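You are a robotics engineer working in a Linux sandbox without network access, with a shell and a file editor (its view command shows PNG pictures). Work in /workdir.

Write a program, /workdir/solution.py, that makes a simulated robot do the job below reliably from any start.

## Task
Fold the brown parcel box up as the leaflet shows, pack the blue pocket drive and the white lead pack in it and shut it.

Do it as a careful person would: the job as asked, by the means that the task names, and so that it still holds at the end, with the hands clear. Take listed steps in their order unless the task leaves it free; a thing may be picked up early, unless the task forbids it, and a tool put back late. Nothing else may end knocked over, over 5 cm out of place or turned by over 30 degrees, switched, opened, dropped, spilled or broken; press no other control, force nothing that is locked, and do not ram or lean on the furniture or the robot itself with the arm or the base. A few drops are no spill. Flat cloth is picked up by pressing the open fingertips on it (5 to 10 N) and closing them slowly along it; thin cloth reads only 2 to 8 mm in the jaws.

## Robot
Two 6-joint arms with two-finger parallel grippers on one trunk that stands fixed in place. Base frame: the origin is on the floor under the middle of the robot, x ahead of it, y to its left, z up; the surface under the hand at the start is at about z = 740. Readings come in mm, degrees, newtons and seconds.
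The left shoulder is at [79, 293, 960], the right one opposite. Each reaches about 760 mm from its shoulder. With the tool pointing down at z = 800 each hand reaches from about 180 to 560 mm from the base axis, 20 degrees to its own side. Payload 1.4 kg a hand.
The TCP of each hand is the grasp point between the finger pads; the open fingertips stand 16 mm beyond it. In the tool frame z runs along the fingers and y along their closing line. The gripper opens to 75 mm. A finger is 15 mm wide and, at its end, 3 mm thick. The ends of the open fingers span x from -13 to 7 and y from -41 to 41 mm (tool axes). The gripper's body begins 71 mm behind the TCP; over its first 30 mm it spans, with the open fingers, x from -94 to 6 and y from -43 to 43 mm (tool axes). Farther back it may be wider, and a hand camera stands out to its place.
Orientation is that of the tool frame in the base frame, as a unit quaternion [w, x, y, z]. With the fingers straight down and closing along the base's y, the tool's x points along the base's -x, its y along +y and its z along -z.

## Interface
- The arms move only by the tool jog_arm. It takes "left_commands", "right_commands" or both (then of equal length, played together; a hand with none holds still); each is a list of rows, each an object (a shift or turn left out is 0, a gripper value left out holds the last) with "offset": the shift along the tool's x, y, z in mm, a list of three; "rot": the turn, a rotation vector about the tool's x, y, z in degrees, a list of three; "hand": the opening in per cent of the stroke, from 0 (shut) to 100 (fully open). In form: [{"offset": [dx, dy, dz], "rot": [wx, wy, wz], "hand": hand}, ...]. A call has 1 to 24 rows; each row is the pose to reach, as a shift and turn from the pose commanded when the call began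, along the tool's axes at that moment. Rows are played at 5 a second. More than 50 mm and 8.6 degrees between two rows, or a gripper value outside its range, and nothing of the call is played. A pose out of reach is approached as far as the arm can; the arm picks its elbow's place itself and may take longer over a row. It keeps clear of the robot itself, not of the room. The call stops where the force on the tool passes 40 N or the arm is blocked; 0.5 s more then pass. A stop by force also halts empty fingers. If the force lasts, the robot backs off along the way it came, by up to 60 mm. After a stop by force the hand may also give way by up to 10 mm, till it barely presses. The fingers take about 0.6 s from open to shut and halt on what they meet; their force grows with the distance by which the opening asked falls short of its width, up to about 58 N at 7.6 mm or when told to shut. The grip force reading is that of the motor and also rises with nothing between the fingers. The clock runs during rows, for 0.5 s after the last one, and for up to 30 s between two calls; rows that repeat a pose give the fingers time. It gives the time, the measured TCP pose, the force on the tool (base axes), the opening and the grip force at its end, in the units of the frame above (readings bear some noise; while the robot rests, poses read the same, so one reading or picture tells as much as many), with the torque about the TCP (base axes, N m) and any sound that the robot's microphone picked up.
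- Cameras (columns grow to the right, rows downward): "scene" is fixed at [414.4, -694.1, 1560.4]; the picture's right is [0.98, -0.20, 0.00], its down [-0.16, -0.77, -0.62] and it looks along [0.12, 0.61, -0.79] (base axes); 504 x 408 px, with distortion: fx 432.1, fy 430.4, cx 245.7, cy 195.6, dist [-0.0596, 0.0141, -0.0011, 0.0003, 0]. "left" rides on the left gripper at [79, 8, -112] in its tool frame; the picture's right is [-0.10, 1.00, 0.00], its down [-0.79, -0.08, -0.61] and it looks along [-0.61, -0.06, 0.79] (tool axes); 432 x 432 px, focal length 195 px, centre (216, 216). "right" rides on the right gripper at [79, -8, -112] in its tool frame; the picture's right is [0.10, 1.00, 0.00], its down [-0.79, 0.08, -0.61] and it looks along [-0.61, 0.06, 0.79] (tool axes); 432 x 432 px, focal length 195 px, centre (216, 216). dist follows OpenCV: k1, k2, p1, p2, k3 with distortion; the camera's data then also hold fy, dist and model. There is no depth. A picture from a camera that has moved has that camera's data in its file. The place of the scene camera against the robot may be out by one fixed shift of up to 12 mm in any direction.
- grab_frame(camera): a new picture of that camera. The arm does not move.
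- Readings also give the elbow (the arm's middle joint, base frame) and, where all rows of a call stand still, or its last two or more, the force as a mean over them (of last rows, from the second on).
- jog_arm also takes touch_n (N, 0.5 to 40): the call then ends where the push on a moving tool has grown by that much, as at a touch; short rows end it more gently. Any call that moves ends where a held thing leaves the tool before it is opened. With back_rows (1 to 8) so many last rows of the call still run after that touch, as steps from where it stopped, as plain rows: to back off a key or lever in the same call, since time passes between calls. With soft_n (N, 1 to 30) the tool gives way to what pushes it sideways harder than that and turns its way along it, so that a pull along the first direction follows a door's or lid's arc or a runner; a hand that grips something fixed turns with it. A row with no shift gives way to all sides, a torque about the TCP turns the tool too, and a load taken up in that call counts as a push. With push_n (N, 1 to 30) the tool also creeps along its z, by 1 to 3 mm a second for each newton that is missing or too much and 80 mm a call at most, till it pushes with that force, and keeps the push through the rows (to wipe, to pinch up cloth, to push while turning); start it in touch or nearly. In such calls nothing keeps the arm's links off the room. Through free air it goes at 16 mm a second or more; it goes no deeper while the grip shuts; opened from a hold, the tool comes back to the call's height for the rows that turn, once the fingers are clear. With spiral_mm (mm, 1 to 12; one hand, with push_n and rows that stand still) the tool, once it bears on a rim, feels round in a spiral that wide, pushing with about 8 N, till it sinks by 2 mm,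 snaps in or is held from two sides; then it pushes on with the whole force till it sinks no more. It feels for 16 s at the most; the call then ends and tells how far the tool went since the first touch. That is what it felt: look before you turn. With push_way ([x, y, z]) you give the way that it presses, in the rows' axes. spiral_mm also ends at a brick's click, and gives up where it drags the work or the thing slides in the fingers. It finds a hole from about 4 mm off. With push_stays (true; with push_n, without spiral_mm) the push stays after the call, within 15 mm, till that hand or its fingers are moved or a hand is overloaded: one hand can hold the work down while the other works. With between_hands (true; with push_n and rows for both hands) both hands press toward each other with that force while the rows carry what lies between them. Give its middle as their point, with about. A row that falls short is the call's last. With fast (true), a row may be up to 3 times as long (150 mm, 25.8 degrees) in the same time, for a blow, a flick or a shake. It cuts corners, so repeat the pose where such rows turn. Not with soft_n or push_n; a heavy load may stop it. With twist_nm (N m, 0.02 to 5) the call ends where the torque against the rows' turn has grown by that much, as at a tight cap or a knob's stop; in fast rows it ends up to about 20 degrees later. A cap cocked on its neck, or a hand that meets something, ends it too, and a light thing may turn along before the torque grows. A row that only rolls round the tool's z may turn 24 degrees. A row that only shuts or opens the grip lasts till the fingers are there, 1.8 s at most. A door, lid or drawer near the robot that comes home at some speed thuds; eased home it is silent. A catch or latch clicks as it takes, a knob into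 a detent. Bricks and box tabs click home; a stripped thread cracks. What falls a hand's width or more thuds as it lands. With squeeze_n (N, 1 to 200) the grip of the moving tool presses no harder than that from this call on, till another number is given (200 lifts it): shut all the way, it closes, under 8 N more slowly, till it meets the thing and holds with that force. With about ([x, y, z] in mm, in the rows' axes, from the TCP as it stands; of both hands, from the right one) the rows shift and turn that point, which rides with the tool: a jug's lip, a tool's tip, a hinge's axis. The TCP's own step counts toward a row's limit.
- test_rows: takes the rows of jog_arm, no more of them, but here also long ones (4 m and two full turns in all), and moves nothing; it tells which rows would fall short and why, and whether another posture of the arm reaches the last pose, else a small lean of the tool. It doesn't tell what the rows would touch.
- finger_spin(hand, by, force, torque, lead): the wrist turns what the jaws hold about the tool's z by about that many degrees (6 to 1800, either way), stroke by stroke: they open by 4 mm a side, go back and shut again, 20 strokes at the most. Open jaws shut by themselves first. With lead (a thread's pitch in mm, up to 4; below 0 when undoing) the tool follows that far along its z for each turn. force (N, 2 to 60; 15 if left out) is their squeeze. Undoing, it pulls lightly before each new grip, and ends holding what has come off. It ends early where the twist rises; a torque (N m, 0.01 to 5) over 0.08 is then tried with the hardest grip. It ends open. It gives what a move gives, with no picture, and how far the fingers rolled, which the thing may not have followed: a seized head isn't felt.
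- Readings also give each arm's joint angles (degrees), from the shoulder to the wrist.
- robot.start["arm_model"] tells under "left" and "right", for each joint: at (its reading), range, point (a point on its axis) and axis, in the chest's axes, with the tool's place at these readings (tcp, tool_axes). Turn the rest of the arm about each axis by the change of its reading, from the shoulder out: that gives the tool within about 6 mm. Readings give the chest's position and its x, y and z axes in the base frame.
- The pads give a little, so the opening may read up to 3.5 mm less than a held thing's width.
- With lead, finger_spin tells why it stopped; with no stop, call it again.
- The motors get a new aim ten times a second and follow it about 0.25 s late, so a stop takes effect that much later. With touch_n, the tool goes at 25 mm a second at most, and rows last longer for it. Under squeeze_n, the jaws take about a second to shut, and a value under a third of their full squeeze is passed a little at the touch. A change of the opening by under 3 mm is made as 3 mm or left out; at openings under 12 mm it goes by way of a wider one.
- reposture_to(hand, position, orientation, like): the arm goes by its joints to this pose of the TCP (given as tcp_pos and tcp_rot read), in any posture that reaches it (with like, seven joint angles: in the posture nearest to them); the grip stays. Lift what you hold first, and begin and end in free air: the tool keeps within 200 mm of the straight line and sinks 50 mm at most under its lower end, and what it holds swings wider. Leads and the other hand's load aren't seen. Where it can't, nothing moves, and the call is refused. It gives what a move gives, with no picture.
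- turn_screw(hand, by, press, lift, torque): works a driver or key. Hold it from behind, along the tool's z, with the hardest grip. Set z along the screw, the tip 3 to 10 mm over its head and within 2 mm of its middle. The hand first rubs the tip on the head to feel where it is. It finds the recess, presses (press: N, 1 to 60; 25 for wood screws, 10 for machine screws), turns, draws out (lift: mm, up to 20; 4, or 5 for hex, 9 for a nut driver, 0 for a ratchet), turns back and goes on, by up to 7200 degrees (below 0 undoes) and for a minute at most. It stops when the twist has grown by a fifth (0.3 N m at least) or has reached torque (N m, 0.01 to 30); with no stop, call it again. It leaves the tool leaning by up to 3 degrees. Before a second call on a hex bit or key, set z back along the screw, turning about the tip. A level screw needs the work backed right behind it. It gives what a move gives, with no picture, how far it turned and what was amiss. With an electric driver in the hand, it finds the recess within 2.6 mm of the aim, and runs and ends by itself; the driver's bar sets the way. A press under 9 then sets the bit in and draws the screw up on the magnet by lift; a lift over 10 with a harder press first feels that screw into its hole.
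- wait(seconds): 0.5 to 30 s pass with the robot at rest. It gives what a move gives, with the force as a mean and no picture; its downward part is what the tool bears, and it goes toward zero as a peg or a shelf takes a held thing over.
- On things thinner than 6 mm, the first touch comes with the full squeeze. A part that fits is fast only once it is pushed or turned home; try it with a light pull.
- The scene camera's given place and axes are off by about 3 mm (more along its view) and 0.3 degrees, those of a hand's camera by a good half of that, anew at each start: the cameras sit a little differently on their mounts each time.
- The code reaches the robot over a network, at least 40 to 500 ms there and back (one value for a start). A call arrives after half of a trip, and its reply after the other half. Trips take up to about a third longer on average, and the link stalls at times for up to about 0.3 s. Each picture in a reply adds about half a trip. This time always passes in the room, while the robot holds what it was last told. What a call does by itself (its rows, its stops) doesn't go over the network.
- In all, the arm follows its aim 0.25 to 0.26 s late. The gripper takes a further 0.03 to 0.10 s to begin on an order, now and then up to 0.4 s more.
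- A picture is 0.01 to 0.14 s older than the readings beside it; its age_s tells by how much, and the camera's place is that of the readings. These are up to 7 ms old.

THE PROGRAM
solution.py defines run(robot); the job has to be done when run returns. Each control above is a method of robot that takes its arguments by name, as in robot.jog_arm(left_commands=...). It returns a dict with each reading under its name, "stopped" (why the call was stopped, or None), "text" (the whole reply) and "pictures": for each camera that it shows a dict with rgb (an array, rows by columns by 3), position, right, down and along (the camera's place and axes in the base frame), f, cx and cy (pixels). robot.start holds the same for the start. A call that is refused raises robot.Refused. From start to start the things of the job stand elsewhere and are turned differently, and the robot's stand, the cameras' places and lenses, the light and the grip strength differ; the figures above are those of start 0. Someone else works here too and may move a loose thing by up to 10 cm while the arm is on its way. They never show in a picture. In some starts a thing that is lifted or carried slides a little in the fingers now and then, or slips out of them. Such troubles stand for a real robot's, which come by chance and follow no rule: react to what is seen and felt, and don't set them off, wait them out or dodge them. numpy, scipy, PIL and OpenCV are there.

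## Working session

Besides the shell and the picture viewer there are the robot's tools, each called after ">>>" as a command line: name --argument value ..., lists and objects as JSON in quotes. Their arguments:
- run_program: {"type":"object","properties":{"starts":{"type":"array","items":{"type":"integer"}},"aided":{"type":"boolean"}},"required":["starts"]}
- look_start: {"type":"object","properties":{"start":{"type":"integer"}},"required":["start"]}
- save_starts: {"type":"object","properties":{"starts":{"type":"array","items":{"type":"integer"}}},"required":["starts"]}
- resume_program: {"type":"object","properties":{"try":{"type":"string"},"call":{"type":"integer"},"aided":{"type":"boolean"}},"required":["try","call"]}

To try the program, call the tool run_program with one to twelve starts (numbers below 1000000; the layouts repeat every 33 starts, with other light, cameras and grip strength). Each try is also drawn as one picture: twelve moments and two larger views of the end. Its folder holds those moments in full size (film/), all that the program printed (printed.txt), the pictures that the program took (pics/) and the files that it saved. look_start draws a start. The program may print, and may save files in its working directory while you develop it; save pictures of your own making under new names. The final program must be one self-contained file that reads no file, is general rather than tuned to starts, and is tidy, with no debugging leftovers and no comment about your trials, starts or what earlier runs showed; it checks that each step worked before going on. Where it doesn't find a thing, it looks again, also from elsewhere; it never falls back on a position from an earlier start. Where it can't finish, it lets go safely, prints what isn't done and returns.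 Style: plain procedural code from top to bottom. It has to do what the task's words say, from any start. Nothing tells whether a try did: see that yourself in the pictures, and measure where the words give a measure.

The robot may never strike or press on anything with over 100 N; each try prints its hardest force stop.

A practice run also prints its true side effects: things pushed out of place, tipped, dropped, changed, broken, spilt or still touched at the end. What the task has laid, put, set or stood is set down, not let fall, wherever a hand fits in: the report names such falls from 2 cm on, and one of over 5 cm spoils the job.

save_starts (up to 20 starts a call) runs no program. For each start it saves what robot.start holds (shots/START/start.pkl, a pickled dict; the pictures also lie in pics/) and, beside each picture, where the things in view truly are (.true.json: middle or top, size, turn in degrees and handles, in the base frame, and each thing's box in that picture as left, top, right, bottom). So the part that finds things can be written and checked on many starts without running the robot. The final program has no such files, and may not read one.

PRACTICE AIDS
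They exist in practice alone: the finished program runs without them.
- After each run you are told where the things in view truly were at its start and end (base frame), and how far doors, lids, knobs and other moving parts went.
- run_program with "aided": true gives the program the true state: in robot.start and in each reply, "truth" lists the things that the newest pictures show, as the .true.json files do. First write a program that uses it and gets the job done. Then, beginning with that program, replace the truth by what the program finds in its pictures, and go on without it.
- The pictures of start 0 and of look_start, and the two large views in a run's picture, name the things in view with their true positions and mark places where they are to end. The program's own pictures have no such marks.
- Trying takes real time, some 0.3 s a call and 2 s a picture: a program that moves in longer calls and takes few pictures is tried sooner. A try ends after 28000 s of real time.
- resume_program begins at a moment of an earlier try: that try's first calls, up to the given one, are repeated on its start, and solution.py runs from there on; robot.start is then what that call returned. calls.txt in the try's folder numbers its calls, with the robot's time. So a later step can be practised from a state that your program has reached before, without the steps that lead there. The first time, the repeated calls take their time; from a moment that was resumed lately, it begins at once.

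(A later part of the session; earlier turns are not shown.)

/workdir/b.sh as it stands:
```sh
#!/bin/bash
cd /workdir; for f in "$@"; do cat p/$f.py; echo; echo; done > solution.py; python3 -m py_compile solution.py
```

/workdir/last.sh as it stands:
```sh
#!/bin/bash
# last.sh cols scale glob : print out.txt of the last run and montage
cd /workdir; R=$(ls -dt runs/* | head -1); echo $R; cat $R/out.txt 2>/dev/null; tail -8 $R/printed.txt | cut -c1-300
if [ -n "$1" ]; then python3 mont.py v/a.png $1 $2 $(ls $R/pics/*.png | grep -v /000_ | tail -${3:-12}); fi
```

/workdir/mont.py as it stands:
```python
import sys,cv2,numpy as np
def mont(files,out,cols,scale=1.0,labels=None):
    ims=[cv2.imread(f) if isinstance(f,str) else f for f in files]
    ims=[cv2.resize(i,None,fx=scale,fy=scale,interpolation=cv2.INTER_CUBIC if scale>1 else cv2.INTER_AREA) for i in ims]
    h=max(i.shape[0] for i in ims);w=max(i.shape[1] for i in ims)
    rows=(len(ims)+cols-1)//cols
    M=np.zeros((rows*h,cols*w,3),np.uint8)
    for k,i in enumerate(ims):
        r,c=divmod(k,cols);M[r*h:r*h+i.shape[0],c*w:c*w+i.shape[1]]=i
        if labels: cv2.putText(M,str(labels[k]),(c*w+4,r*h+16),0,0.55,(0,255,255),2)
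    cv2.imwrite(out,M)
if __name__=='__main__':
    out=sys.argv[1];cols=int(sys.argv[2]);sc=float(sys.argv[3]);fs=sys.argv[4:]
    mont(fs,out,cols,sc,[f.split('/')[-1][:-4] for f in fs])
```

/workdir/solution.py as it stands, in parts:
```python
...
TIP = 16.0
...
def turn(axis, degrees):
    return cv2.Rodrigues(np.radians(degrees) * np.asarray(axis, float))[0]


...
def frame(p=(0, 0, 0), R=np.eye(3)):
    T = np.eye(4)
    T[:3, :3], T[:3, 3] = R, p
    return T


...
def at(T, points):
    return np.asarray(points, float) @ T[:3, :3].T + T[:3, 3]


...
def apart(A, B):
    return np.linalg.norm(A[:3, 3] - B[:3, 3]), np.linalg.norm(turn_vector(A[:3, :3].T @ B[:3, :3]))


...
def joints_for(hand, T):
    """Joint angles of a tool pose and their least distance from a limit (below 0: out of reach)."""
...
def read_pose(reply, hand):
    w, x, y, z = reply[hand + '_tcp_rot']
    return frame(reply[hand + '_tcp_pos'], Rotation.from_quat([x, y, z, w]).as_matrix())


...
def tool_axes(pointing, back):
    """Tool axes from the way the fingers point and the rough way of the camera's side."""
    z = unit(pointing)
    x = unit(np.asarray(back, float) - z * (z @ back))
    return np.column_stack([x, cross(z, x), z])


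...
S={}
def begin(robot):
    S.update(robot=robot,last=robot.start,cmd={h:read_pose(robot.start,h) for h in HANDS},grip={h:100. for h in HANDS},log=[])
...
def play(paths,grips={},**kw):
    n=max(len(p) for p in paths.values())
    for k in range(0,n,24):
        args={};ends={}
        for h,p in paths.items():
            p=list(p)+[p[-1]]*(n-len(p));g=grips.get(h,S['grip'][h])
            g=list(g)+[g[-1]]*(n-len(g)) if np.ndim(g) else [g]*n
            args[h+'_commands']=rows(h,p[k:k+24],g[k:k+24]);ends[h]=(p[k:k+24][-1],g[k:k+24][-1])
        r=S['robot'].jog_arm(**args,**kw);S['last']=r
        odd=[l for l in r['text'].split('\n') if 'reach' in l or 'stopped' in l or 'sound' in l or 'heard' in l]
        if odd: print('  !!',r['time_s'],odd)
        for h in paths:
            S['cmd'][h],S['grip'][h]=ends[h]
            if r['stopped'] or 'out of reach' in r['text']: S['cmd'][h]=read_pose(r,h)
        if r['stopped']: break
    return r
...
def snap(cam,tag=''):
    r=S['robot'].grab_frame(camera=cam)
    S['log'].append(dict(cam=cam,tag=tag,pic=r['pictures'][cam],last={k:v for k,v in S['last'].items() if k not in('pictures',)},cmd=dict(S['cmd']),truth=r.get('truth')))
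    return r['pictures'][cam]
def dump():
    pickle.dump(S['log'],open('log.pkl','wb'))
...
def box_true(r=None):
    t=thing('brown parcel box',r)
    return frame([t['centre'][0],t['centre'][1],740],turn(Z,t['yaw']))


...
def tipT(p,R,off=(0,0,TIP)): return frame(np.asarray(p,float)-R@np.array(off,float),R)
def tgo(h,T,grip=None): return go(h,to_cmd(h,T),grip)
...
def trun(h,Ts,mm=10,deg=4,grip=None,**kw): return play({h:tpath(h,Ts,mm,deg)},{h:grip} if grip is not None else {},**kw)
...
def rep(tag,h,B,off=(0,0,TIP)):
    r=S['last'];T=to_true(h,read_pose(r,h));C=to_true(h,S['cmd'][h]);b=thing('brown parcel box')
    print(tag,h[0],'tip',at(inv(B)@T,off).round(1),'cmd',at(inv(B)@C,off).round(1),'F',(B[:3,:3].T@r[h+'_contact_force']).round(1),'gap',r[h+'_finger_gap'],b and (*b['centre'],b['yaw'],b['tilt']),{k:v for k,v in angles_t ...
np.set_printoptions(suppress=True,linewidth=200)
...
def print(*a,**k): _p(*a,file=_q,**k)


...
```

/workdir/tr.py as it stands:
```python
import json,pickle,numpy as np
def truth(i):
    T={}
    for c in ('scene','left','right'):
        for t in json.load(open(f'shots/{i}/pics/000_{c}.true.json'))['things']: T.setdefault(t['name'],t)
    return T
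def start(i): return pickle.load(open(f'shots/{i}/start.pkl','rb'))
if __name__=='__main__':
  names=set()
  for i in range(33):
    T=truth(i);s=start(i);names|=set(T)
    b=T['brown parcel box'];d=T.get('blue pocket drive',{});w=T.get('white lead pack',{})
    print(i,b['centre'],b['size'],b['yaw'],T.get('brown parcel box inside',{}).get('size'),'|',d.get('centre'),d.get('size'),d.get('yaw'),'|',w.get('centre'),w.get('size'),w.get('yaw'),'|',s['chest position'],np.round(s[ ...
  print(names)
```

>>> run_program --starts '[14]' --aided true

```text
start 14: the program ran to its end; ended at 57 s after 29 calls; force stops 0; side effects: bench ring binder tipped; bench ring binder tipped; bench ring binder was pushed out of place; bench ring binder was pushed out of place; carton right side is still touched; picture: runs/008_start14/film.png
truly, at the start (base frame, mm): brown parcel box middle [457.0, -95.0, 741.0], turned -170.0 degrees; blue pocket drive middle [451.0, 251.0, 748.0], turned 68.0 degrees; brown parcel box inside top [458.0, -97.0, 743.0], turned -170.0 degrees; white lead pack middle [299.0, 215.0, 750.0], turned -19.0 degrees; brown parcel box right side middle [350.0, -114.0, 741.0], turned to 0.0 degrees (shut 90.0, open 0.0); brown parcel box right front ear middle [332.0, -8.0, 741.0], turned to -0.0 degrees (shut 90.0, open 0.0); brown parcel box front wall middle [439.0, 9.0, 741.0], turned to -0.0 degrees (shut 90.0, open 0.0); brown parcel box right back ear middle [368.0, -218.0, 741.0], turned to 0.0 degrees (shut 90.0, open 0.0); brown parcel box wall top middle [435.0, 37.0, 741.0], turned to -0.0 degrees (shut 90.0, open 0.0); brown parcel box inner wall middle [430.0, 64.0, 741.0], turned to 0.0 degrees (shut 90.0, open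 0.0); brown parcel box back wall middle [475.0, -200.0, 741.0], turned to -0.0 degrees (shut 90.0, open 0.0); brown parcel box left side middle [565.0, -77.0, 741.0], turned to 0.0 degrees (shut 90.0, open 0.0); brown parcel box left front ear middle [546.0, 29.0, 741.0], turned to -0.0 degrees (shut 90.0, open 0.0); brown parcel box right lid wing middle [396.0, -320.0, 741.0], turned to 0.0 degrees (shut 90.0, open 0.0); brown parcel box left back ear middle [582.0, -181.0, 741.0], turned to 0.0 degrees (shut 90.0, open 0.0); brown parcel box lid middle [493.0, -300.0, 741.0], turned to 0.0 degrees (shut 90.0, open 0.0)
truly, at the end (base frame, mm): brown parcel box middle [471.0, -97.0, 742.0], turned -170.0 degrees; blue pocket drive middle [451.0, 251.0, 748.0], turned 68.0 degrees; brown parcel box inside top [471.0, -99.0, 743.0], turned -170.0 degrees; brown parcel box right front ear middle [346.0, -9.0, 742.0], turned to 0.2 degrees (shut 90.0, open 0.0); brown parcel box right side middle [364.0, -115.0, 741.0], turned to -0.0 degrees (shut 90.0, open 0.0); brown parcel box front wall middle [453.0, 8.0, 742.0], turned to 0.0 degrees (shut 90.0, open 0.0); brown parcel box right back ear middle [382.0, -219.0, 742.0], turned to 0.4 degrees (shut 90.0, open 0.0); brown parcel box wall top middle [448.0, 35.0, 742.0], turned to 0.0 degrees (shut 90.0, open 0.0); brown parcel box inner wall middle [444.0, 62.0, 742.0], turned to 0.0 degrees (shut 90.0, open 0.0); brown parcel box right lid wing middle [410.0, -321.0, 742.0], turned to 0.0 degrees (shut 90.0, open 0.0); brown parcel box back wall middle [489.0, -202.0, 742.0], turned to -0.0 degrees (shut 90.0, open 0.0); brown parcel box lid flap middle [522.0, -396.0, 742.0], turned to -0.0 degrees (shut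 90.0, open 0.0); brown parcel box left front ear middle [560.0, 27.0, 742.0], turned to 0.0 degrees (shut 90.0, open 0.0); brown parcel box lid middle [506.0, -301.0, 742.0], turned to 0.0 degrees (shut 90.0, open 0.0); brown parcel box left side middle [578.0, -79.0, 742.0], turned to -0.0 degrees (shut 90.0, open 0.0); brown parcel box left lid wing middle [603.0, -288.0, 742.0], turned to 0.0 degrees (shut 90.0, open 0.0)
truly, parts that move: brown parcel box right side turns from 90 (shut) to 0 (open) degrees: 0 at the start, -0.2 to 0.1 on the way, -0 at the end; brown parcel box right front ear turns from 90 (shut) to 0 (open) degrees: -0 at the start, -0 to 0.2 on the way, 0.2 at the end; brown parcel box front wall turns from 90 (shut) to 0 (open) degrees: -0 at the start, -0 to -0 on the way, 0 at the end; brown parcel box right back ear turns from 90 (shut) to 0 (open) degrees: 0 at the start, 0 to 0.5 on the way, 0.4 at the end; brown parcel box wall top turns from 90 (shut) to 0 (open) degrees: -0 at the start, -0 to -0 on the way, 0 at the end; brown parcel box inner wall turns from 90 (shut) to 0 (open) degrees: 0 at the start, 0 to 0 on the way, 0 at the end; brown parcel box back wall turns from 90 (shut) to 0 (open) degrees: -0 at the start, -0.1 to -0 on the way, -0 at the end; brown parcel box left side turns from 90 (shut) to 0 (open) degrees: 0 at the start, -0.1 to 0 on the way, -0 at the end
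```

```bash
cd /workdir; ./last.sh 4 .8 8
```

```text
runs/008_start14
  UNREACH left [-57.  83.  14.  82.  -2.  23.] -20.229097394675108
  unreachable left [-59.  82.  14.  83.  -6.  21.] -5.518573670453264
  UNREACH left [-57.  85.  14.  79.  -2.  23.] -17.668277668366358
down l tip [ 78.9 -11.9   4.4] cmd [ 78.9 -11.    4. ] F [ 1.  -0.9  2. ] gap 66.1 (457.0, -95.0, 741.0, -170.0, 0) {}
  UNREACH left [-57.  86.  14.  79.  -2.  23.] -17.033347771387383
down l tip [ 78.8 -11.9   0.9] cmd [ 78.7 -10.5  -4.8] F [ 2.  -1.3  8.8] gap 65.9 (457.0, -95.0, 741.0, -170.0, 0) {}
  UNREACH left [-57.  86.  14.  79.  -2.  23.] -18.41040506821352
  UNREACH left [-57.  86.  14.  79.  -2.  23.] -18.41040506821352
  UNREACH left [-57.  86.  14.  79.  -2.  23.] -18.41040506821352
  UNREACH left [-57.  86.  14.  79.  -2.  23.] -18.41040506821352
  UNREACH left [-57.  86.  14.  79.  -2.  23.] -18.41040506821352
  UNREACH left [-57.  86.  14.  79.  -2.  23.] -18.41040506821352
squeeze l tip [85.1 -8.1 -0.8] cmd [ 79.3 -11.7  -4.9] F [ 3.9 -2.2  8.8] gap 11.3 (465.0, -94.0, 742.0, -171.0, 0) {}
0.0
  UNREACH left [-55.  86.  14.  81.   3.  25.] -27.967539020834664
rot l tip [85.5 -8.6 -0.3] cmd [ 83.9 -20.1  -5.5] F [0.7 3.9 8.1] gap 0.0 (467.0, -94.0, 742.0, -171.0, 0) {}
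[0.01, 0.03, 0.04]
  UNREACH left [-54.  86.  14.  83.   7.  26.] -38.00012069943509
rot l tip [81.7 -0.1 10.1] cmd [ 88.7 -28.9  -6.2] F [ 1.6  0.8 22.7] gap 0.0 (467.0, -94.0, 742.0, -171.0, 0) {}
[-0.04, 0.16, 0.09]
  UNREACH left [-52.  86.  14.  86.  13.  29.] -53.081964379305276
rot l tip [ 98.4 -42.9  -6.3] cmd [ 96.7 -41.7  -6.9] F [-0.6  3.8 -0.7] gap 0.0 (465.0, -88.0, 742.0, -172.0, 0) {}
[0.01, 0.01, 0.03]
  UNREACH left [-49.  87.  14.  92.  21.  33.] -76.46302072048044
rot l tip [111.5 -61.4  -8. ] cmd [110.7 -60.6  -7.3] F [ 1.6 -1.3  0.4] gap 0.0 (465.0, -88.0, 742.0, -172.0, 0) {}
[0.0, 0.0, 0.03]
  UNREACH left [-47.  89.  14.  98.  29.  39.] -106.51539818142818
  !! 25.1 ['left hand out of reach, approached as far as the arm can: row 6 (row 6: joint 4 at its end (1 is at the shoulder); short by 3.0 mm and 3.0 degrees)']
rot l tip [124.1 -77.5  -8.5] cmd [124.1 -77.5  -8.5] F [-1.6  3.1 -0.3] gap 0.0 (465.0, -88.0, 742.0, -172.0, 0) {}
[-0.01, -0.05, -0.01]
  UNREACH left [-47.  88.  14.  98.  29.  38.] -103.3456310952804
  UNREACH left [-47.  88.  14.  98.  29.  38.] -103.3456310952804
  UNREACH left [-47.  88.  14.  98.  29.  38.] -103.3456310952804
  !! 27.2 ['left hand out of reach, approached as far as the arm can: row 1 (row 1: joint 4 at its end (1 is at the shoulder); short by 7.0 mm and 3.0 degrees)']
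open l tip [135.7 -78.6  -0.2] cmd [135.7 -78.6  -0.2] F [1.2 2.2 5.7] gap 71.8 (465.0, -88.0, 742.0, -172.0, 0) {}
  UNREACH left [-57.  86.  14.  79.  -0.  23.] -19.44581709113922
back l tip [116.4 -64.9  -1.2] cmd [ 79.8 -12.6  -5. ] F [11.1 -7.7 10.7] gap 71.3 (470.0, -92.0, 742.0, -171.0, 0) {}
  UNREACH left [-57.  86.  14.  80.  -0.  23.] -19.18107954699903
  UNREACH left [-57.  86.  14.  80.  -0.  23.] -19.18107954699903
close l tip [118.4 -62.8  -0.9] cmd [ 86.7 -12.4  -3. ] F [10.6 -8.8  9. ] gap 61.0 (470.0, -93.0, 742.0, -171.0, 0) {}
  UNREACH left [-57.  86.  14.  80.  -0.  23.] -21.181395864332416
  UNREACH left [-57.  86.  14.  80.  -0.  23.] -21.181395864332416
close l tip [118.1 -61.4  -0.7] cmd [ 87.6 -14.2  -3.1] F [11.  -4.3  8.8] gap 51.1 (470.0, -94.0, 742.0, -171.0, 0) {}
  UNREACH left [-56.  86.  14.  80.  -0.  24.] -23.219625876835693
  UNREACH left [-56.  86.  14.  80.  -0.  24.] -23.219625876835693
close l tip [118.2 -60.7  -0.7] cmd [ 88.5 -16.   -3.2] F [ 8.7 -0.6  7.4] gap 40.9 (470.0, -94.0, 742.0, -171.0, 0) {}
  UNREACH left [-56.  86.  14.  80.  -0.  24.] -25.2953526839801
  UNREACH left [-56.  86.  14.  80.  -0.  24.] -25.2953526839801
close l tip [118.5 -59.4  -0.8] cmd [ 89.5 -17.8  -3.4] F [ 14.  -15.1   7.7] gap 30.8 (471.0, -95.0, 742.0, -170.0, 0) {}
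  UNREACH left [-55.  86.  14.  80.  -0.  25.] -27.408157970463066
  UNREACH left [-55.  86.  14.  80.  -0.  25.] -27.408157970463066
close l tip [118.5 -58.3  -0.8] cmd [ 90.6 -19.6  -3.5] F [7.3 2.7 7.3] gap 20.9 (471.0, -95.0, 742.0, -170.0, 0) {}
  UNREACH left [-55.  86.  14.  80.  -0.  25.] -29.12481688056502
  UNREACH left [-55.  86.  14.  80.  -0.  25.] -29.12481688056502
close l tip [117.5 -57.7  -0.8] cmd [ 91.4 -21.1  -3.6] F [10.3 -5.5  7.3] gap 11.0 (471.0, -96.0, 742.0, -170.0, 0) {}
  UNREACH left [-54.  86.  14.  80.  -0.  26.] -30.427578469085205
  UNREACH left [-54.  86.  14.  80.  -0.  26.] -30.427578469085205
close l tip [117.6 -57.8  -0.8] cmd [ 92.1 -22.2  -3.7] F [7.2 1.  7.7] gap 4.9 (471.0, -96.0, 742.0, -170.0, 0) {}
  UNREACH left [-54.  86.  14.  80.  -0.  26.] -31.083834471827885
  UNREACH left [-54.  86.  14.  80.  -0.  26.] -31.083834471827885
close l tip [118.  -57.4  -1.1] cmd [ 92.4 -22.8  -3.7] F [10.5 -5.4  7.7] gap 2.3 (471.0, -96.0, 742.0, -170.0, 0) {}
  UNREACH left [-57.  86.  14.  80.  -0.  23.] -19.18107954699903
  UNREACH left [-57.  86.  14.  80.  -0.  23.] -19.18107954699903
  UNREACH left [-57.  86.  14.  80.  -0.  23.] -19.18107954699903
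  UNREACH left [-57.  86.  14.  80.  -0.  23.] -19.18107954699903
open l tip [118.1 -56.8  -1.1] cmd [ 86.7 -12.4  -3. ] F [ 9.9 -8.2  9.7] gap 59.0 (471.0, -96.0, 742.0, -170.0, 0) {}
wait l tip [118.  -56.8  -1.1] cmd [ 86.7 -12.4  -3. ] F [10.3 -6.1  9.1] gap 59.0 (471.0, -97.0, 742.0, -170.0, 0) {}
```

```bash
cd /workdir
cat > dry.py <<'E'
import sys,os,pickle,copy,importlib.util,numpy as np
from tr import start,truth
from scipy.spatial.transform import Rotation
os.makedirs('/tmp/dry',exist_ok=True)
i=int(sys.argv[1]);st=start(i);st['truth']=list(truth(i).values())
spec=importlib.util.spec_from_file_location('sol','/workdir/solution.py');os.chdir('/tmp/dry')
M=importlib.util.module_from_spec(spec);spec.loader.exec_module(M)
class Robot:
    class Refused(Exception): pass
    def __init__(s):
        s.start=st;s.r=dict(st);s.T={h:M.read_pose(st,h) for h in M.HANDS};s.t=0;s.n=0
    def reply(s):
        for h,T in s.T.items():
            x,y,z,w=Rotation.from_matrix(T[:3,:3]).as_quat();s.r[h+'_tcp_pos']=T[:3,3].tolist();s.r[h+'_tcp_rot']=[w,x,y,z]
        s.r['text']='';s.r['time_s']=s.t;s.n+=1;return dict(s.r)
    def jog_arm(s,**k):
        for h in M.HANDS:
            rows=k.get(h+'_commands')
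            if not rows: continue
            assert len(rows)<=24;A=s.T[h];prev=A
            for r in rows:
                T=A@M.frame(r['offset'],M.turn(r['rot'],1));d,a=M.apart(prev,T);assert d<=50 and a<=8.6,(d,a);prev=T
                q,m=M.joints_for(h,T)
                if m<0: print('DRY reach',s.n,h,q.round(),round(m))
                if T[0,3]>600: print('DRY far',s.n,h,T[:3,3].round())
            s.T[h]=prev;s.r[h+'_finger_gap']=rows[-1]['hand']*.75;n=len(rows)
        s.t+=n*.2+.7;return s.reply()
    def grab_frame(s,camera): return s.reply()
    def wait(s,seconds): s.t+=seconds;return s.reply()
R=Robot()
if hasattr(M,'RESUME') and M.RESUME: R.T=dict(M.RESUME['cmd']);R.start=R.reply()
M.run(R);print('dry: calls',R.n,'time',round(R.t));os.system('grep -i unreach out.txt | head')
E
cat > p/e2.py <<'E'
def run(robot):
    begin(robot);B=box_true();R0=B[:3,:3];h='right'
    P=lambda x,y,z:at(B,[x,y,z])
    Rt=lambda a:R0@turn(Y,-a)@tool_axes(-Z,Y)
    s=np.sign((R0.T@Rt(0))[0,1])
    inner=lambda g:(-3,-s*g/2,TIP)
    tgo(h,tipT(P(74,0,30),Rt(-2),inner(66)),88)
    for z in (5,-4):
        trun(h,[tipT(P(74,0,z),Rt(-2),inner(66))]);rep('down',h,B,inner(66))
    snap(h)
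    trun(h,[tipT(P(74,0,-4),Rt(-2),inner(59))]*6,grip=0,squeeze_n=10);rep('squeeze',h,B,inner(59));print(S['last'][h+'_grasp_force'])
    snap(h)
    for a in (3,8,15,25,35):
        trun(h,[tipT(P(74,0,-4),Rt(a),inner(58))],deg=2);rep('rot',h,B,inner(58));print(S['last'][h+'_moment'])
    snap(h)
    trun(h,[tipT(P(74,0,-4),Rt(35),inner(72))]*3,grip=96);rep('open',h,B,inner(72))
    snap(h)
    trun(h,[tipT(P(74,0,-4),Rt(0),inner(72))]);rep('back',h,B,inner(72))
    for g in (60,50,40,30,20,12,6,3):
        trun(h,[tipT(P(81,0,-2),Rt(0),inner(g))]*2,grip=g/.75,squeeze_n=25);rep('close',h,B,inner(g))
    snap(h)
    trun(h,[tipT(P(81,0,-2),Rt(0),inner(60))]*4,grip=80);rep('open',h,B,inner(60))
    snap(h);snap('scene')
    S['last']=robot.wait(seconds=10);rep('wait',h,B,inner(60))
    dump()
E
./b.sh a_motion b_model x_dev x_cal14 e2; python3 dry.py 14
```

```text
dry: calls 28 time 44
```

>>> run_program --starts '[14]' --aided true

```text
start 14: the program ran to its end; ended at 51 s after 28 calls; force stops 0; side effects: carton right side is still touched; picture: runs/009_start14/film.png
truly, at the start (base frame, mm): brown parcel box middle [457.0, -95.0, 741.0], turned -170.0 degrees; blue pocket drive middle [451.0, 251.0, 748.0], turned 68.0 degrees; brown parcel box inside top [458.0, -97.0, 743.0], turned -170.0 degrees; white lead pack middle [299.0, 215.0, 750.0], turned -19.0 degrees; brown parcel box right side middle [350.0, -114.0, 741.0], turned to 0.0 degrees (shut 90.0, open 0.0); brown parcel box right front ear middle [332.0, -8.0, 741.0], turned to -0.0 degrees (shut 90.0, open 0.0); brown parcel box front wall middle [439.0, 9.0, 741.0], turned to -0.0 degrees (shut 90.0, open 0.0); brown parcel box right back ear middle [368.0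, -218.0, 741.0], turned to 0.0 degrees (shut 90.0, open 0.0); brown parcel box wall top middle [435.0, 37.0, 741.0], turned to -0.0 degrees (shut 90.0, open 0.0); brown parcel box inner wall middle [430.0, 64.0, 741.0], turned to 0.0 degrees (shut 90.0, open 0.0); brown parcel box back wall middle [475.0, -200.0, 741.0], turned to -0.0 degrees (shut 90.0, open 0.0); brown parcel box left side middle [565.0, -77.0, 741.0], turned to 0.0 degrees (shut 90.0, open 0.0); brown parcel box left front ear middle [546.0, 29.0, 741.0], turned to -0.0 degrees (shut 90.0, open 0.0); brown parcel box right lid wing middle [396.0, -320.0, 741.0], turned to 0.0 degrees (shut 90.0, open 0.0); brown parcel box left back ear middle [582.0, -181.0, 741.0], turned to 0.0 degrees (shut 90.0, open 0.0); brown parcel box lid middle [493.0, -300.0, 741.0], turned to 0.0 degrees (shut 90.0, open 0.0)
truly, at the end (base frame, mm): brown parcel box middle [488.0, -96.0, 742.0], turned -171.0 degrees; blue pocket drive middle [451.0, 251.0, 748.0], turned 68.0 degrees; brown parcel box inside top [488.0, -98.0, 743.0], turned -171.0 degrees; white lead pack middle [299.0, 215.0, 750.0], turned -19.0 degrees; brown parcel box right side middle [380.0, -113.0, 741.0], turned to 0.1 degrees (shut 90.0, open 0.0); brown parcel box right back ear middle [397.0, -218.0, 742.0], turned to 0.2 degrees (shut 90.0, open 0.0); brown parcel box right front ear middle [364.0, -7.0, 742.0], turned to 0.3 degrees (shut 90.0, open 0.0); brown parcel box back wall middle [504.0, -201.0, 742.0], turned to 0.0 degrees (shut 90.0, open 0.0); brown parcel box front wall middle [471.0, 9.0, 742.0], turned to 0.1 degrees (shut 90.0, open 0.0); brown parcel box wall top middle [466.0, 36.0, 742.0], turned to -0.1 degrees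 (shut 90.0, open 0.0); brown parcel box right lid wing middle [424.0, -319.0, 742.0], turned to 0.1 degrees (shut 90.0, open 0.0); brown parcel box inner wall middle [462.0, 64.0, 742.0], turned to -0.0 degrees (shut 90.0, open 0.0); brown parcel box lid middle [520.0, -301.0, 742.0], turned to -0.0 degrees (shut 90.0, open 0.0); brown parcel box left side middle [595.0, -79.0, 742.0], turned to 0.0 degrees (shut 90.0, open 0.0); brown parcel box left back ear middle [611.0, -183.0, 742.0], turned to 0.1 degrees (shut 90.0, open 0.0); brown parcel box left front ear middle [578.0, 27.0, 742.0], turned to 0.2 degrees (shut 90.0, open 0.0)
truly, parts that move: brown parcel box right side turns from 90 (shut) to 0 (open) degrees: 0 at the start, 0 to 12.4 on the way, 0.1 at the end; brown parcel box right front ear turns from 90 (shut) to 0 (open) degrees: -0 at the start, -0 to 0.3 on the way, 0.3 at the end; brown parcel box front wall turns from 90 (shut) to 0 (open) degrees: -0 at the start, -0 to 0.4 on the way, 0.1 at the end; brown parcel box right back ear turns from 90 (shut) to 0 (open) degrees: 0 at the start, 0 to 0.2 on the way, 0.2 at the end; brown parcel box wall top turns from 90 (shut) to 0 (open) degrees: -0 at the start, -0.1 to -0 on the way, -0.1 at the end; brown parcel box inner wall turns from 90 (shut) to 0 (open) degrees: 0 at the start, 0 to 0 on the way, -0 at the end; brown parcel box back wall turns from 90 (shut) to 0 (open) degrees: -0 at the start, -0 to 0.1 on the way, 0 at the end; brown parcel box left side turns from 90 (shut) to 0 (open) degrees: 0 at the start, 0 to 0 on the way, 0 at the end
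```

```bash
cd /workdir; ./last.sh 4 .8 8
```

```text
runs/009_start14
down r tip [74.2  0.6  5.7] cmd [74.6  0.4  4.9] F [-0.8  1.2  0.4] gap 66.1 (457.0, -95.0, 741.0, -170.0, 0) {}
down r tip [74.7  2.4  0.9] cmd [74.6  0.4 -4.1] F [ 4.6  1.  13.9] gap 65.7 (457.0, -95.0, 741.0, -170.0, 0) {}
squeeze r tip [74.9  2.8  1. ] cmd [74.6  0.4 -4.1] F [ 2.7 -3.3 12.9] gap 58.1 (457.0, -95.0, 741.0, -170.0, 0) {}
9.7
rot r tip [75.   2.2  1. ] cmd [74.4  0.4 -4. ] F [ 3.4 -1.3 11.7] gap 58.0 (457.0, -95.0, 741.0, -170.0, 0) {'side+': 5.9}
[-0.01, -0.36, 0.04]
rot r tip [74.8  2.6  1.3] cmd [74.1  0.2 -4. ] F [ 4.1 -1.1  9.4] gap 57.6 (457.0, -95.0, 741.0, -170.0, 0) {'side+': 12.4}
[0.0, -0.44, 0.08]
rot r tip [72.   2.5 -0.8] cmd [74.1  0.2 -4. ] F [2.5 0.5 8.1] gap 34.6 (454.0, -95.0, 741.0, -170.0, 0) {'side+': 1.6}
[-0.1, -0.15, -0.05]
rot r tip [74.2 -1.1 -3.1] cmd [74.1  0.1 -4. ] F [-5.3 -1.9 -1.5] gap 0.0 (450.0, -96.0, 741.0, -169.0, 0) {'side+': 1.6}
[-0.1, -0.02, 0.01]
rot r tip [73.2 -0.1 -4.2] cmd [74.1  0.1 -4. ] F [4.5 1.5 0.8] gap 0.0 (450.0, -96.0, 741.0, -169.0, 0) {'side+': 1.6}
[0.0, -0.06, -0.03]
open r tip [80.2  1.5  2.5] cmd [74.1  0.1 -4. ] F [8.2 1.4 9.9] gap 71.5 (457.0, -95.0, 741.0, -170.0, 0) {'side+': 1.8}
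back r tip [80.5  1.9  0.5] cmd [74.8  0.6 -4.1] F [ 3.2 -2.9 16.6] gap 72.0 (457.0, -95.0, 741.0, -170.0, 0) {'side+': 1.8}
close r tip [82.   1.   1.8] cmd [81.8  0.6 -2. ] F [ 0.8 -1.4  7. ] gap 59.6 (455.0, -95.0, 741.0, -170.0, 0) {'side+': 1.8}
close r tip [84.7  1.9  1.7] cmd [81.8  0.6 -2. ] F [ 3.4 -1.8  9.1] gap 49.7 (455.0, -95.0, 741.0, -170.0, 0) {'side+': 3.0}
close r tip [90.   2.7  2. ] cmd [81.8  0.5 -2. ] F [-0.  -4.1 12.3] gap 42.1 (458.0, -95.0, 741.0, -170.0, 0) {'side+': 4.9}
close r tip [91.5  4.   2.8] cmd [81.8  0.5 -2. ] F [ 5.   0.  12.2] gap 35.3 (464.0, -95.0, 741.0, -170.0, 0) {'side+': 5.4}
close r tip [94.3  5.4  3.6] cmd [81.8  0.5 -2. ] F [ 1.9 -3.3 13.1] gap 29.5 (469.0, -95.0, 741.0, -169.0, 0) {'side+': 5.9}
close r tip [95.4  6.2  3.8] cmd [81.8  0.5 -2. ] F [ 4.7 -1.7 13.8] gap 26.6 (474.0, -96.0, 741.0, -170.0, 0) {'side+': 6.3}
close r tip [93.6  5.7  2.1] cmd [81.8  0.5 -2. ] F [ 3.9 -0.4  6.7] gap 21.8 (481.0, -96.0, 742.0, -170.0, 0) {}
close r tip [88.2  4.9  1.6] cmd [81.8  0.5 -2. ] F [3.5 0.5 7.1] gap 4.1 (480.0, -95.0, 742.0, -170.0, 0) {}
open r tip [80.3  3.6  1.8] cmd [81.8  0.6 -2. ] F [-0.6  1.6  5.6] gap 60.5 (488.0, -96.0, 742.0, -171.0, 0) {}
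wait r tip [80.3  3.5  1.8] cmd [81.8  0.6 -2. ] F [0.6 0.9 5.7] gap 60.3 (488.0, -96.0, 742.0, -171.0, 0) {}
```

```bash
cd /workdir; cat > p/e2.py <<'E'
def run(robot):
    begin(robot);B=box_true();R0=B[:3,:3];h='right'
    P=lambda x,y,z:at(B,[x,y,z])
    Rt=lambda a:R0@turn(Y,-a)@tool_axes(-Z,Y)
    s=np.sign((R0.T@Rt(0))[0,1])
    inner=lambda g:(-3,-s*g/2,TIP)
    tgo(h,tipT(P(68,0,30),Rt(-3),inner(71)),95)
    for z in (5,-9):
        trun(h,[tipT(P(68,0,z),Rt(-3),inner(71))]);rep('down',h,B,inner(71))
    trun(h,[tipT(P(68,0,-9),Rt(-3),inner(64))]*6,grip=0,squeeze_n=18);rep('squeeze',h,B,inner(64));print(S['last'][h+'_grasp_force'])
    snap(h)
    for a in (3,8,12,16,20,25,30,35,40,45,50):
        g=S['last'][h+'_finger_gap']
        if g<45: break
        trun(h,[tipT(P(68,0,-9-a/15),Rt(a),inner(g))],deg=2);rep('rot%d'%a,h,B,inner(g));print(S['last'][h+'_moment'])
        if a in (8,20,50): snap(h)
    trun(h,[tipT(P(68,0,-4),Rt(a),inner(75))]*3,grip=100);rep('open',h,B,inner(75))
    snap(h);snap('scene')
    S['last']=robot.wait(seconds=10);rep('wait',h,B,inner(60))
    dump()
E
./b.sh a_motion b_model x_dev x_cal14 e2; python3 dry.py 14
```

```text
dry: calls 9 time 20
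```

>>> run_program --starts '[14]' --aided true

```text
start 14: the program ran to its end; ended at 30 s after 14 calls; force stops 0; side effects: carton is still touched; carton right side is still touched; picture: runs/010_start14/film.png
truly, at the start (base frame, mm): brown parcel box middle [457.0, -95.0, 741.0], turned -170.0 degrees; blue pocket drive middle [451.0, 251.0, 748.0], turned 68.0 degrees; brown parcel box inside top [458.0, -97.0, 743.0], turned -170.0 degrees; white lead pack middle [299.0, 215.0, 750.0], turned -19.0 degrees; brown parcel box right side middle [350.0, -114.0, 741.0], turned to 0.0 degrees (shut 90.0, open 0.0); brown parcel box right front ear middle [332.0, -8.0, 741.0], turned to -0.0 degrees (shut 90.0, open 0.0); brown parcel box front wall middle [439.0, 9.0, 741.0], turned to -0.0 degrees (shut 90.0, open 0.0); brown parcel box right back ear middle [368.0, -218.0, 741.0], turned to 0.0 degrees (shut 90.0, open 0.0); brown parcel box wall top middle [435.0, 37.0, 741.0], turned to -0.0 degrees (shut 90.0, open 0.0); brown parcel box inner wall middle [430.0, 64.0, 741.0], turned to 0.0 degrees (shut 90.0, open 0.0); brown parcel box back wall middle [475.0, -200.0, 741.0], turned to -0.0 degrees (shut 90.0, open 0.0); brown parcel box left side middle [565.0, -77.0, 741.0], turned to 0.0 degrees (shut 90.0, open 0.0); brown parcel box left front ear middle [546.0, 29.0, 741.0], turned to -0.0 degrees (shut 90.0, open 0.0); brown parcel box right lid wing middle [396.0, -320.0, 741.0], turned to 0.0 degrees (shut 90.0, open 0.0); brown parcel box left back ear middle [582.0, -181.0, 741.0], turned to 0.0 degrees (shut 90.0, open 0.0); brown parcel box lid middle [493.0, -300.0, 741.0], turned to 0.0 degrees (shut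 90.0, open 0.0)
truly, at the end (base frame, mm): brown parcel box middle [458.0, -96.0, 741.0], turned -170.0 degrees; blue pocket drive middle [451.0, 251.0, 748.0], turned 68.0 degrees; brown parcel box inside top [458.0, -98.0, 743.0], turned -170.0 degrees; white lead pack middle [299.0, 215.0, 750.0], turned -19.0 degrees; brown parcel box right side middle [351.0, -114.0, 743.0], turned to 4.3 degrees (shut 90.0, open 0.0); brown parcel box right back ear middle [369.0, -218.0, 743.0], turned to 0.1 degrees (shut 90.0, open 0.0); brown parcel box right front ear middle [333.0, -8.0, 743.0], turned to 0.0 degrees (shut 90.0, open 0.0); brown parcel box back wall middle [475.0, -201.0, 741.0], turned to 0.0 degrees (shut 90.0, open 0.0); brown parcel box front wall middle [440.0, 9.0, 742.0], turned to 0.1 degrees (shut 90.0, open 0.0); brown parcel box wall top middle [435.0, 36.0, 742.0], turned to -0.0 degrees (shut 90.0, open 0.0); brown parcel box inner wall middle [431.0, 63.0, 742.0], turned to -0.0 degrees (shut 90.0, open 0.0); brown parcel box right lid wing middle [396.0, -320.0, 742.0], turned to 0.0 degrees (shut 90.0, open 0.0); brown parcel box left side middle [565.0, -78.0, 742.0], turned to -0.0 degrees (shut 90.0, open 0.0); brown parcel box lid middle [492.0, -300.0, 742.0], turned to -0.0 degrees (shut 90.0, open 0.0); brown parcel box left back ear middle [582.0, -182.0, 742.0], turned to 0.0 degrees (shut 90.0, open 0.0); brown parcel box left front ear middle [547.0, 28.0, 742.0], turned to -0.0 degrees (shut 90.0, open 0.0)
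truly, parts that move: brown parcel box right side turns from 90 (shut) to 0 (open) degrees: 0 at the start, 0 to 18.4 on the way, 4.3 at the end; brown parcel box right front ear turns from 90 (shut) to 0 (open) degrees: -0 at the start, -0 to -0 on the way, 0 at the end; brown parcel box front wall turns from 90 (shut) to 0 (open) degrees: -0 at the start, -0 to 0.1 on the way, 0.1 at the end; brown parcel box right back ear turns from 90 (shut) to 0 (open) degrees: 0 at the start, 0 to 0.1 on the way, 0.1 at the end; brown parcel box wall top turns from 90 (shut) to 0 (open) degrees: -0 at the start, -0 to -0 on the way, -0 at the end; brown parcel box inner wall turns from 90 (shut) to 0 (open) degrees: 0 at the start, 0 to 0 on the way, -0 at the end; brown parcel box back wall turns from 90 (shut) to 0 (open) degrees: -0 at the start, -0 to 0.1 on the way, 0 at the end; brown parcel box left side turns from 90 (shut) to 0 (open) degrees: 0 at the start, 0 to 0 on the way, -0 at the end
```

```bash
cd /workdir; ./last.sh 3 .9 6
```

```text
runs/010_start14
down r tip [68.2  0.4  5.2] cmd [68.4  0.3  4.9] F [ 0.1 -0.   0.7] gap 70.9 (457.0, -95.0, 741.0, -170.0, 0) {}
down r tip [70.2  2.7 -0.3] cmd [68.4  0.3 -9.1] F [-0.  -0.7 27.8] gap 70.7 (457.0, -95.0, 741.0, -170.0, 0) {}
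squeeze r tip [72.1  2.9 -0.6] cmd [68.4  0.3 -9.1] F [ 7.2 -3.2 25.3] gap 61.2 (456.0, -96.0, 741.0, -170.0, 0) {}
14.5
rot3 r tip [72.6  2.9 -0.3] cmd [68.4  0.4 -9.2] F [ 6.5 -3.  21.9] gap 60.8 (456.0, -96.0, 741.0, -170.0, 0) {'side+': 7.5}
[-0.01, -0.53, 0.15]
rot8 r tip [72.7  2.6  0.2] cmd [68.1  0.2 -9.5] F [ 1.4 -3.7 20.1] gap 60.3 (456.0, -96.0, 741.0, -170.0, 0) {'side+': 14.3}
[0.0, -0.53, 0.13]
rot12 r tip [76.   3.8 -0.3] cmd [68.1  0.2 -9.8] F [-0.5 -4.8 16.9] gap 52.6 (456.0, -96.0, 741.0, -170.0, 0) {'side+': 18.4}
[-0.08, -0.38, -0.07]
rot16 r tip [78.5  3.9 -2.1] cmd [ 68.1   0.2 -10.1] F [ 2.6 -0.3 12.1] gap 34.7 (457.0, -96.0, 741.0, -170.0, 0) {'side+': 4.3}
[-0.05, -0.1, 0.0]
open r tip [84.7  6.2  2.1] cmd [68.1  0.2 -4. ] F [ 0.5 -1.1  4.8] gap 74.5 (457.0, -96.0, 741.0, -170.0, 0) {'side+': 4.3}
wait r tip [91.3  6.   5.1] cmd [75.2  0.2 -1.4] F [ 1.  -1.2  4.8] gap 74.5 (458.0, -96.0, 741.0, -170.0, 0) {'side+': 4.3}
```

```bash
cd /workdir; cat > p/e2.py <<'E'
def run(robot):
    begin(robot);B=box_true();R0=B[:3,:3];h='right'
    P=lambda x,y,z:at(B,[x,y,z])
    Rt=lambda a:R0@turn(Y,-a)@tool_axes(-Z,Y)
    s=np.sign((R0.T@Rt(0))[0,1])
    inner=lambda g:(-3,-s*g/2,TIP)
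    tgo(h,tipT(P(76,0,30),Rt(-3),inner(63)),84)
    for top in (30,45):
        trun(h,[tipT(P(76,0,8),Rt(-3),inner(63))],grip=84)
        trun(h,[tipT(P(76,0,-7),Rt(-3),inner(63))]);rep('down',h,B,inner(63))
        trun(h,[tipT(P(76,0,-7),Rt(-3),inner(56))]*2,grip=0,squeeze_n=14);rep('squeeze',h,B,inner(56));print(S['last'][h+'_grasp_force'])
        trun(h,[tipT(P(76,0,-7-a/10),Rt(a),inner(56)) for a in np.arange(4,top+1,7)],deg=8);rep('rot',h,B,inner(56))
        snap(h)
        trun(h,[tipT(P(76,0,-4),Rt(top),inner(75))]*3,grip=100);rep('open',h,B,inner(75))
        trun(h,[tipT(P(74,0,10),Rt(-3),inner(75))]);rep('up',h,B,inner(75))
        B=box_true()
    snap(h)
    trun(h,[tipT(P(78,0,-6),Rt(-3),inner(75))]);rep('down',h,B,inner(75))
    for g in (55,45,35,25,15,8,3):
        trun(h,[tipT(P(80,0,-6),Rt(8),inner(g))]*2,grip=g/.75,squeeze_n=20);rep('close',h,B,inner(g))
    snap(h)
    trun(h,[tipT(P(80,0,-2),Rt(0),inner(60))]*4,grip=80);rep('open',h,B,inner(60))
    snap(h);snap('scene')
    S['last']=robot.wait(seconds=10);rep('wait',h,B,inner(60))
    dump()
E
./b.sh a_motion b_model x_dev x_cal14 e2; python3 dry.py 14
```

```text
  UNREACH right [ 31.  78.  42.  98. -13. -73.] -2.5365731691913993
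  UNREACH right [ 31.  90.  18. 116. -15. -75.] -14.841591506126576
  UNREACH right [ 31.  90.  18. 116. -15. -75.] -14.841591506126576
  UNREACH right [ 31.  90.  18. 116. -15. -75.] -14.841591506126576
DRY reach 11 right [ 32.  73.  50.  91. -16. -77.] -3
DRY reach 11 right [ 32.  73.  50.  91. -16. -77.] -3
DRY reach 13 right [ 32.  76.  44.  96. -17. -78.] -8
DRY reach 13 right [ 32.  80.  38. 103. -18. -79.] -15
DRY reach 13 right [ 32.  80.  38. 103. -18. -79.] -15
DRY reach 13 right [ 32.  80.  38. 103. -18. -79.] -15
DRY reach 13 right [ 32.  80.  38. 103. -18. -79.] -15
DRY reach 14 right [ 32.  73.  50.  94. -17. -77.] -6
dry: calls 29 time 48
```

>>> run_program --starts '[14]' --aided true

```text
start 14: the program ran to its end; ended at 53 s after 29 calls; force stops 2, the hardest at 48 N; side effects: carton right side is still touched; picture: runs/011_start14/film.png
truly, at the start (base frame, mm): brown parcel box middle [457.0, -95.0, 741.0], turned -170.0 degrees; blue pocket drive middle [451.0, 251.0, 748.0], turned 68.0 degrees; brown parcel box inside top [458.0, -97.0, 743.0], turned -170.0 degrees; white lead pack middle [299.0, 215.0, 750.0], turned -19.0 degrees; brown parcel box right side middle [350.0, -114.0, 741.0], turned to 0.0 degrees (shut 90.0, open 0.0); brown parcel box right front ear middle [332.0, -8.0, 741.0], turned to -0.0 degrees (shut 90.0, open 0.0); brown parcel box front wall middle [439.0, 9.0, 741.0], turned to -0.0 degrees (shut 90.0, open 0.0); brown parcel box right back ear middle [368.0, -218.0, 741.0], turned to 0.0 degrees (shut 90.0, open 0.0); brown parcel box wall top middle [435.0, 37.0, 741.0], turned to -0.0 degrees (shut 90.0, open 0.0); brown parcel box inner wall middle [430.0, 64.0,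 741.0], turned to 0.0 degrees (shut 90.0, open 0.0); brown parcel box back wall middle [475.0, -200.0, 741.0], turned to -0.0 degrees (shut 90.0, open 0.0); brown parcel box left side middle [565.0, -77.0, 741.0], turned to 0.0 degrees (shut 90.0, open 0.0); brown parcel box left front ear middle [546.0, 29.0, 741.0], turned to -0.0 degrees (shut 90.0, open 0.0); brown parcel box right lid wing middle [396.0, -320.0, 741.0], turned to 0.0 degrees (shut 90.0, open 0.0); brown parcel box left back ear middle [582.0, -181.0, 741.0], turned to 0.0 degrees (shut 90.0, open 0.0); brown parcel box lid middle [493.0, -300.0, 741.0], turned to 0.0 degrees (shut 90.0, open 0.0)
truly, at the end (base frame, mm): brown parcel box middle [489.0, -95.0, 749.0], turned -174.0 degrees; blue pocket drive middle [451.0, 251.0, 748.0], turned 68.0 degrees; brown parcel box inside top [489.0, -97.0, 750.0], turned -174.0 degrees; white lead pack middle [299.0, 215.0, 750.0], turned -19.0 degrees; brown parcel box right side middle [381.0, -107.0, 741.0], turned to 5.2 degrees (shut 90.0, open 0.0); brown parcel box right back ear middle [393.0, -212.0, 742.0], turned to 0.1 degrees (shut 90.0, open 0.0); brown parcel box right front ear middle [370.0, 0.0, 742.0], turned to 0.0 degrees (shut 90.0, open 0.0); brown parcel box back wall middle [500.0, -201.0, 750.0], turned to 1.5 degrees (shut 90.0, open 0.0); brown parcel box front wall middle [477.0, 10.0, 749.0], turned to 0.7 degrees (shut 90.0, open 0.0); brown parcel box wall top middle [474.0, 38.0, 750.0], turned to -0.2 degrees (shut 90.0, open 0.0); brown parcel box right lid wing middle [414.0, -315.0, 744.0], turned to 0.8 degrees (shut 90.0, open 0.0); brown parcel box inner wall middle [471.0, 65.0, 750.0], turned to -0.1 degrees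 (shut 90.0, open 0.0); brown parcel box lid middle [511.0, -301.0, 752.0], turned to 0.1 degrees (shut 90.0, open 0.0); brown parcel box left side middle [596.0, -83.0, 759.0], turned to 0.1 degrees (shut 90.0, open 0.0); brown parcel box left back ear middle [608.0, -189.0, 759.0], turned to 0.3 degrees (shut 90.0, open 0.0); brown parcel box left front ear middle [585.0, 23.0, 759.0], turned to 0.1 degrees (shut 90.0, open 0.0)
truly, parts that move: brown parcel box right side turns from 90 (shut) to 0 (open) degrees: 0 at the start, 0 to 14.6 on the way, 5.2 at the end; brown parcel box right front ear turns from 90 (shut) to 0 (open) degrees: -0 at the start, -0.2 to -0 on the way, 0 at the end; brown parcel box front wall turns from 90 (shut) to 0 (open) degrees: -0 at the start, -0 to 0.7 on the way, 0.7 at the end; brown parcel box right back ear turns from 90 (shut) to 0 (open) degrees: 0 at the start, 0 to 0.1 on the way, 0.1 at the end; brown parcel box wall top turns from 90 (shut) to 0 (open) degrees: -0 at the start, -0.2 to -0 on the way, -0.2 at the end; brown parcel box inner wall turns from 90 (shut) to 0 (open) degrees: 0 at the start, -0.1 to 0 on the way, -0.1 at the end; brown parcel box back wall turns from 90 (shut) to 0 (open) degrees: -0 at the start, -0 to 1.7 on the way, 1.5 at the end; brown parcel box left side turns from 90 (shut) to 0 (open) degrees: 0 at the start, 0 to 0.1 on the way, 0.1 at the end
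```

```bash
cd /workdir; ./last.sh 3 .9 6
```

```text
runs/011_start14
down r tip [76.9  2.2  0.5] cmd [76.4  0.3 -7.1] F [ 0.2 -0.3 25.2] gap 62.8 (457.0, -95.0, 741.0, -170.0, 0) {}
squeeze r tip [78.5  2.8  0.4] cmd [76.4  0.3 -7.1] F [ 3.7 -2.3 20.6] gap 54.7 (456.0, -96.0, 741.0, -170.0, 0) {}
11.2
rot r tip [78.4  3.3 -0.9] cmd [76.1  0.1 -9.5] F [-2.9 -1.3  9.7] gap 43.0 (456.0, -96.0, 741.0, -170.0, 0) {'side+': 7.7}
open r tip [86.4  3.6  3.4] cmd [76.1  0.1 -4. ] F [5.6 1.1 4.5] gap 74.7 (453.0, -96.0, 741.0, -170.0, 0) {'side+': 7.7}
up r tip [75.2  0.8  9.3] cmd [74.4  0.3  9.9] F [-4.8 -2.3 -2.1] gap 75.1 (456.0, -96.0, 741.0, -170.0, 0) {'side+': 7.7}
down r tip [77.4  1.2  0.4] cmd [76.4  0.3 -7.1] F [ 1.3 -0.9 21.9] gap 64.3 (456.0, -96.0, 741.0, -170.0, 0) {'side+': 7.7}
squeeze r tip [79.7  2.   0. ] cmd [76.4  0.3 -7.1] F [ 3.2 -3.9 21.1] gap 55.1 (453.0, -96.0, 741.0, -170.0, 0) {'side+': 7.7}
10.2
  UNREACH right [ 31.  77.  43.  97. -13. -73.] -2.0479805724663436
  !! 21.3 ['stopped in row 7 (right hand): the force on the tool passed its limit at 48 N (the readings are from after the stop); the commanded pose is now the measured one']
rot r tip [53.  -2.5 -1.3] cmd [53.  -2.5 -1.3] F [ 1.8 -0.4  1.8] gap 43.7 (482.0, -93.0, 741.0, -175.0, 0) {'side+': 14.6}
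  UNREACH right [ 31.  87.  23. 113. -15. -75.] -14.117339827995053
  UNREACH right [ 31.  87.  23. 113. -15. -75.] -14.117339827995053
  UNREACH right [ 31.  87.  23. 113. -15. -75.] -14.117339827995053
  !! 22.9 ['stopped in row 2 (right hand): the force on the tool passed its limit at 40 N (the readings are from after the stop); the commanded pose is now the measured one']
open r tip [47.5 -4.8  2.1] cmd [47.5 -4.8  2.1] F [8.9 3.1 4.7] gap 71.5 (494.0, -90.0, 741.0, -175.0, 0) {'side+': 11.9}
up r tip [74.8  2.1  7.1] cmd [74.4  0.3  9.9] F [-2.1 -1.2 -0.8] gap 75.1 (483.0, -94.0, 741.0, -173.0, 0) {'side+': 11.9}
down r tip [91.7  6.6 -0.3] cmd [78.4  0.3 -6.1] F [10.5 -4.5 27.4] gap 74.2 (491.0, -96.0, 749.0, -175.0, 5) {'side+': 5.3, 'back': 1.7}
close r tip [91.5  5.6  0.3] cmd [80.1  0.2 -6. ] F [ 1.  -4.2 16.5] gap 54.7 (491.0, -96.0, 749.0, -175.0, 5) {'side+': 5.3, 'back': 1.6}
close r tip [91.8  5.5  0.6] cmd [80.1  0.2 -6. ] F [ 1.7 -3.3 13.8] gap 44.3 (490.0, -96.0, 749.0, -174.0, 5) {'side+': 5.3, 'back': 1.6}
close r tip [92.1  5.8  0.6] cmd [80.1  0.2 -6. ] F [ 0.4 -4.3 16.4] gap 34.7 (490.0, -96.0, 749.0, -174.0, 5) {'side+': 5.3, 'back': 1.6}
close r tip [92.4  5.5  0.8] cmd [80.1  0.2 -6. ] F [ 4.3 -0.5 13.1] gap 24.3 (490.0, -95.0, 749.0, -174.0, 5) {'side+': 5.2, 'back': 1.6}
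close r tip [92.8  5.7  0.8] cmd [80.1  0.2 -6. ] F [-0.2 -4.6 12.8] gap 14.8 (489.0, -95.0, 749.0, -174.0, 5) {'side+': 5.2, 'back': 1.6}
close r tip [93.4  5.9  0.7] cmd [80.1  0.2 -6. ] F [ 4.  -1.7 11.6] gap 7.7 (489.0, -95.0, 749.0, -174.0, 5) {'side+': 5.2, 'back': 1.6}
close r tip [93.6  5.9  0.5] cmd [80.1  0.2 -6. ] F [ 5.2 -1.4 12.6] gap 2.3 (489.0, -95.0, 749.0, -174.0, 5) {'side+': 5.2, 'back': 1.5}
open r tip [93.4  5.9  1.3] cmd [80.8  0.6 -2.1] F [ 1.6 -2.7 13.3] gap 59.8 (489.0, -95.0, 749.0, -174.0, 5) {'side+': 5.2, 'back': 1.5}
wait r tip [93.3  6.   1.3] cmd [80.8  0.6 -2.1] F [ 2.3 -3.4 13.7] gap 59.8 (489.0, -95.0, 749.0, -174.0, 5) {'side+': 5.2, 'back': 1.5}
```

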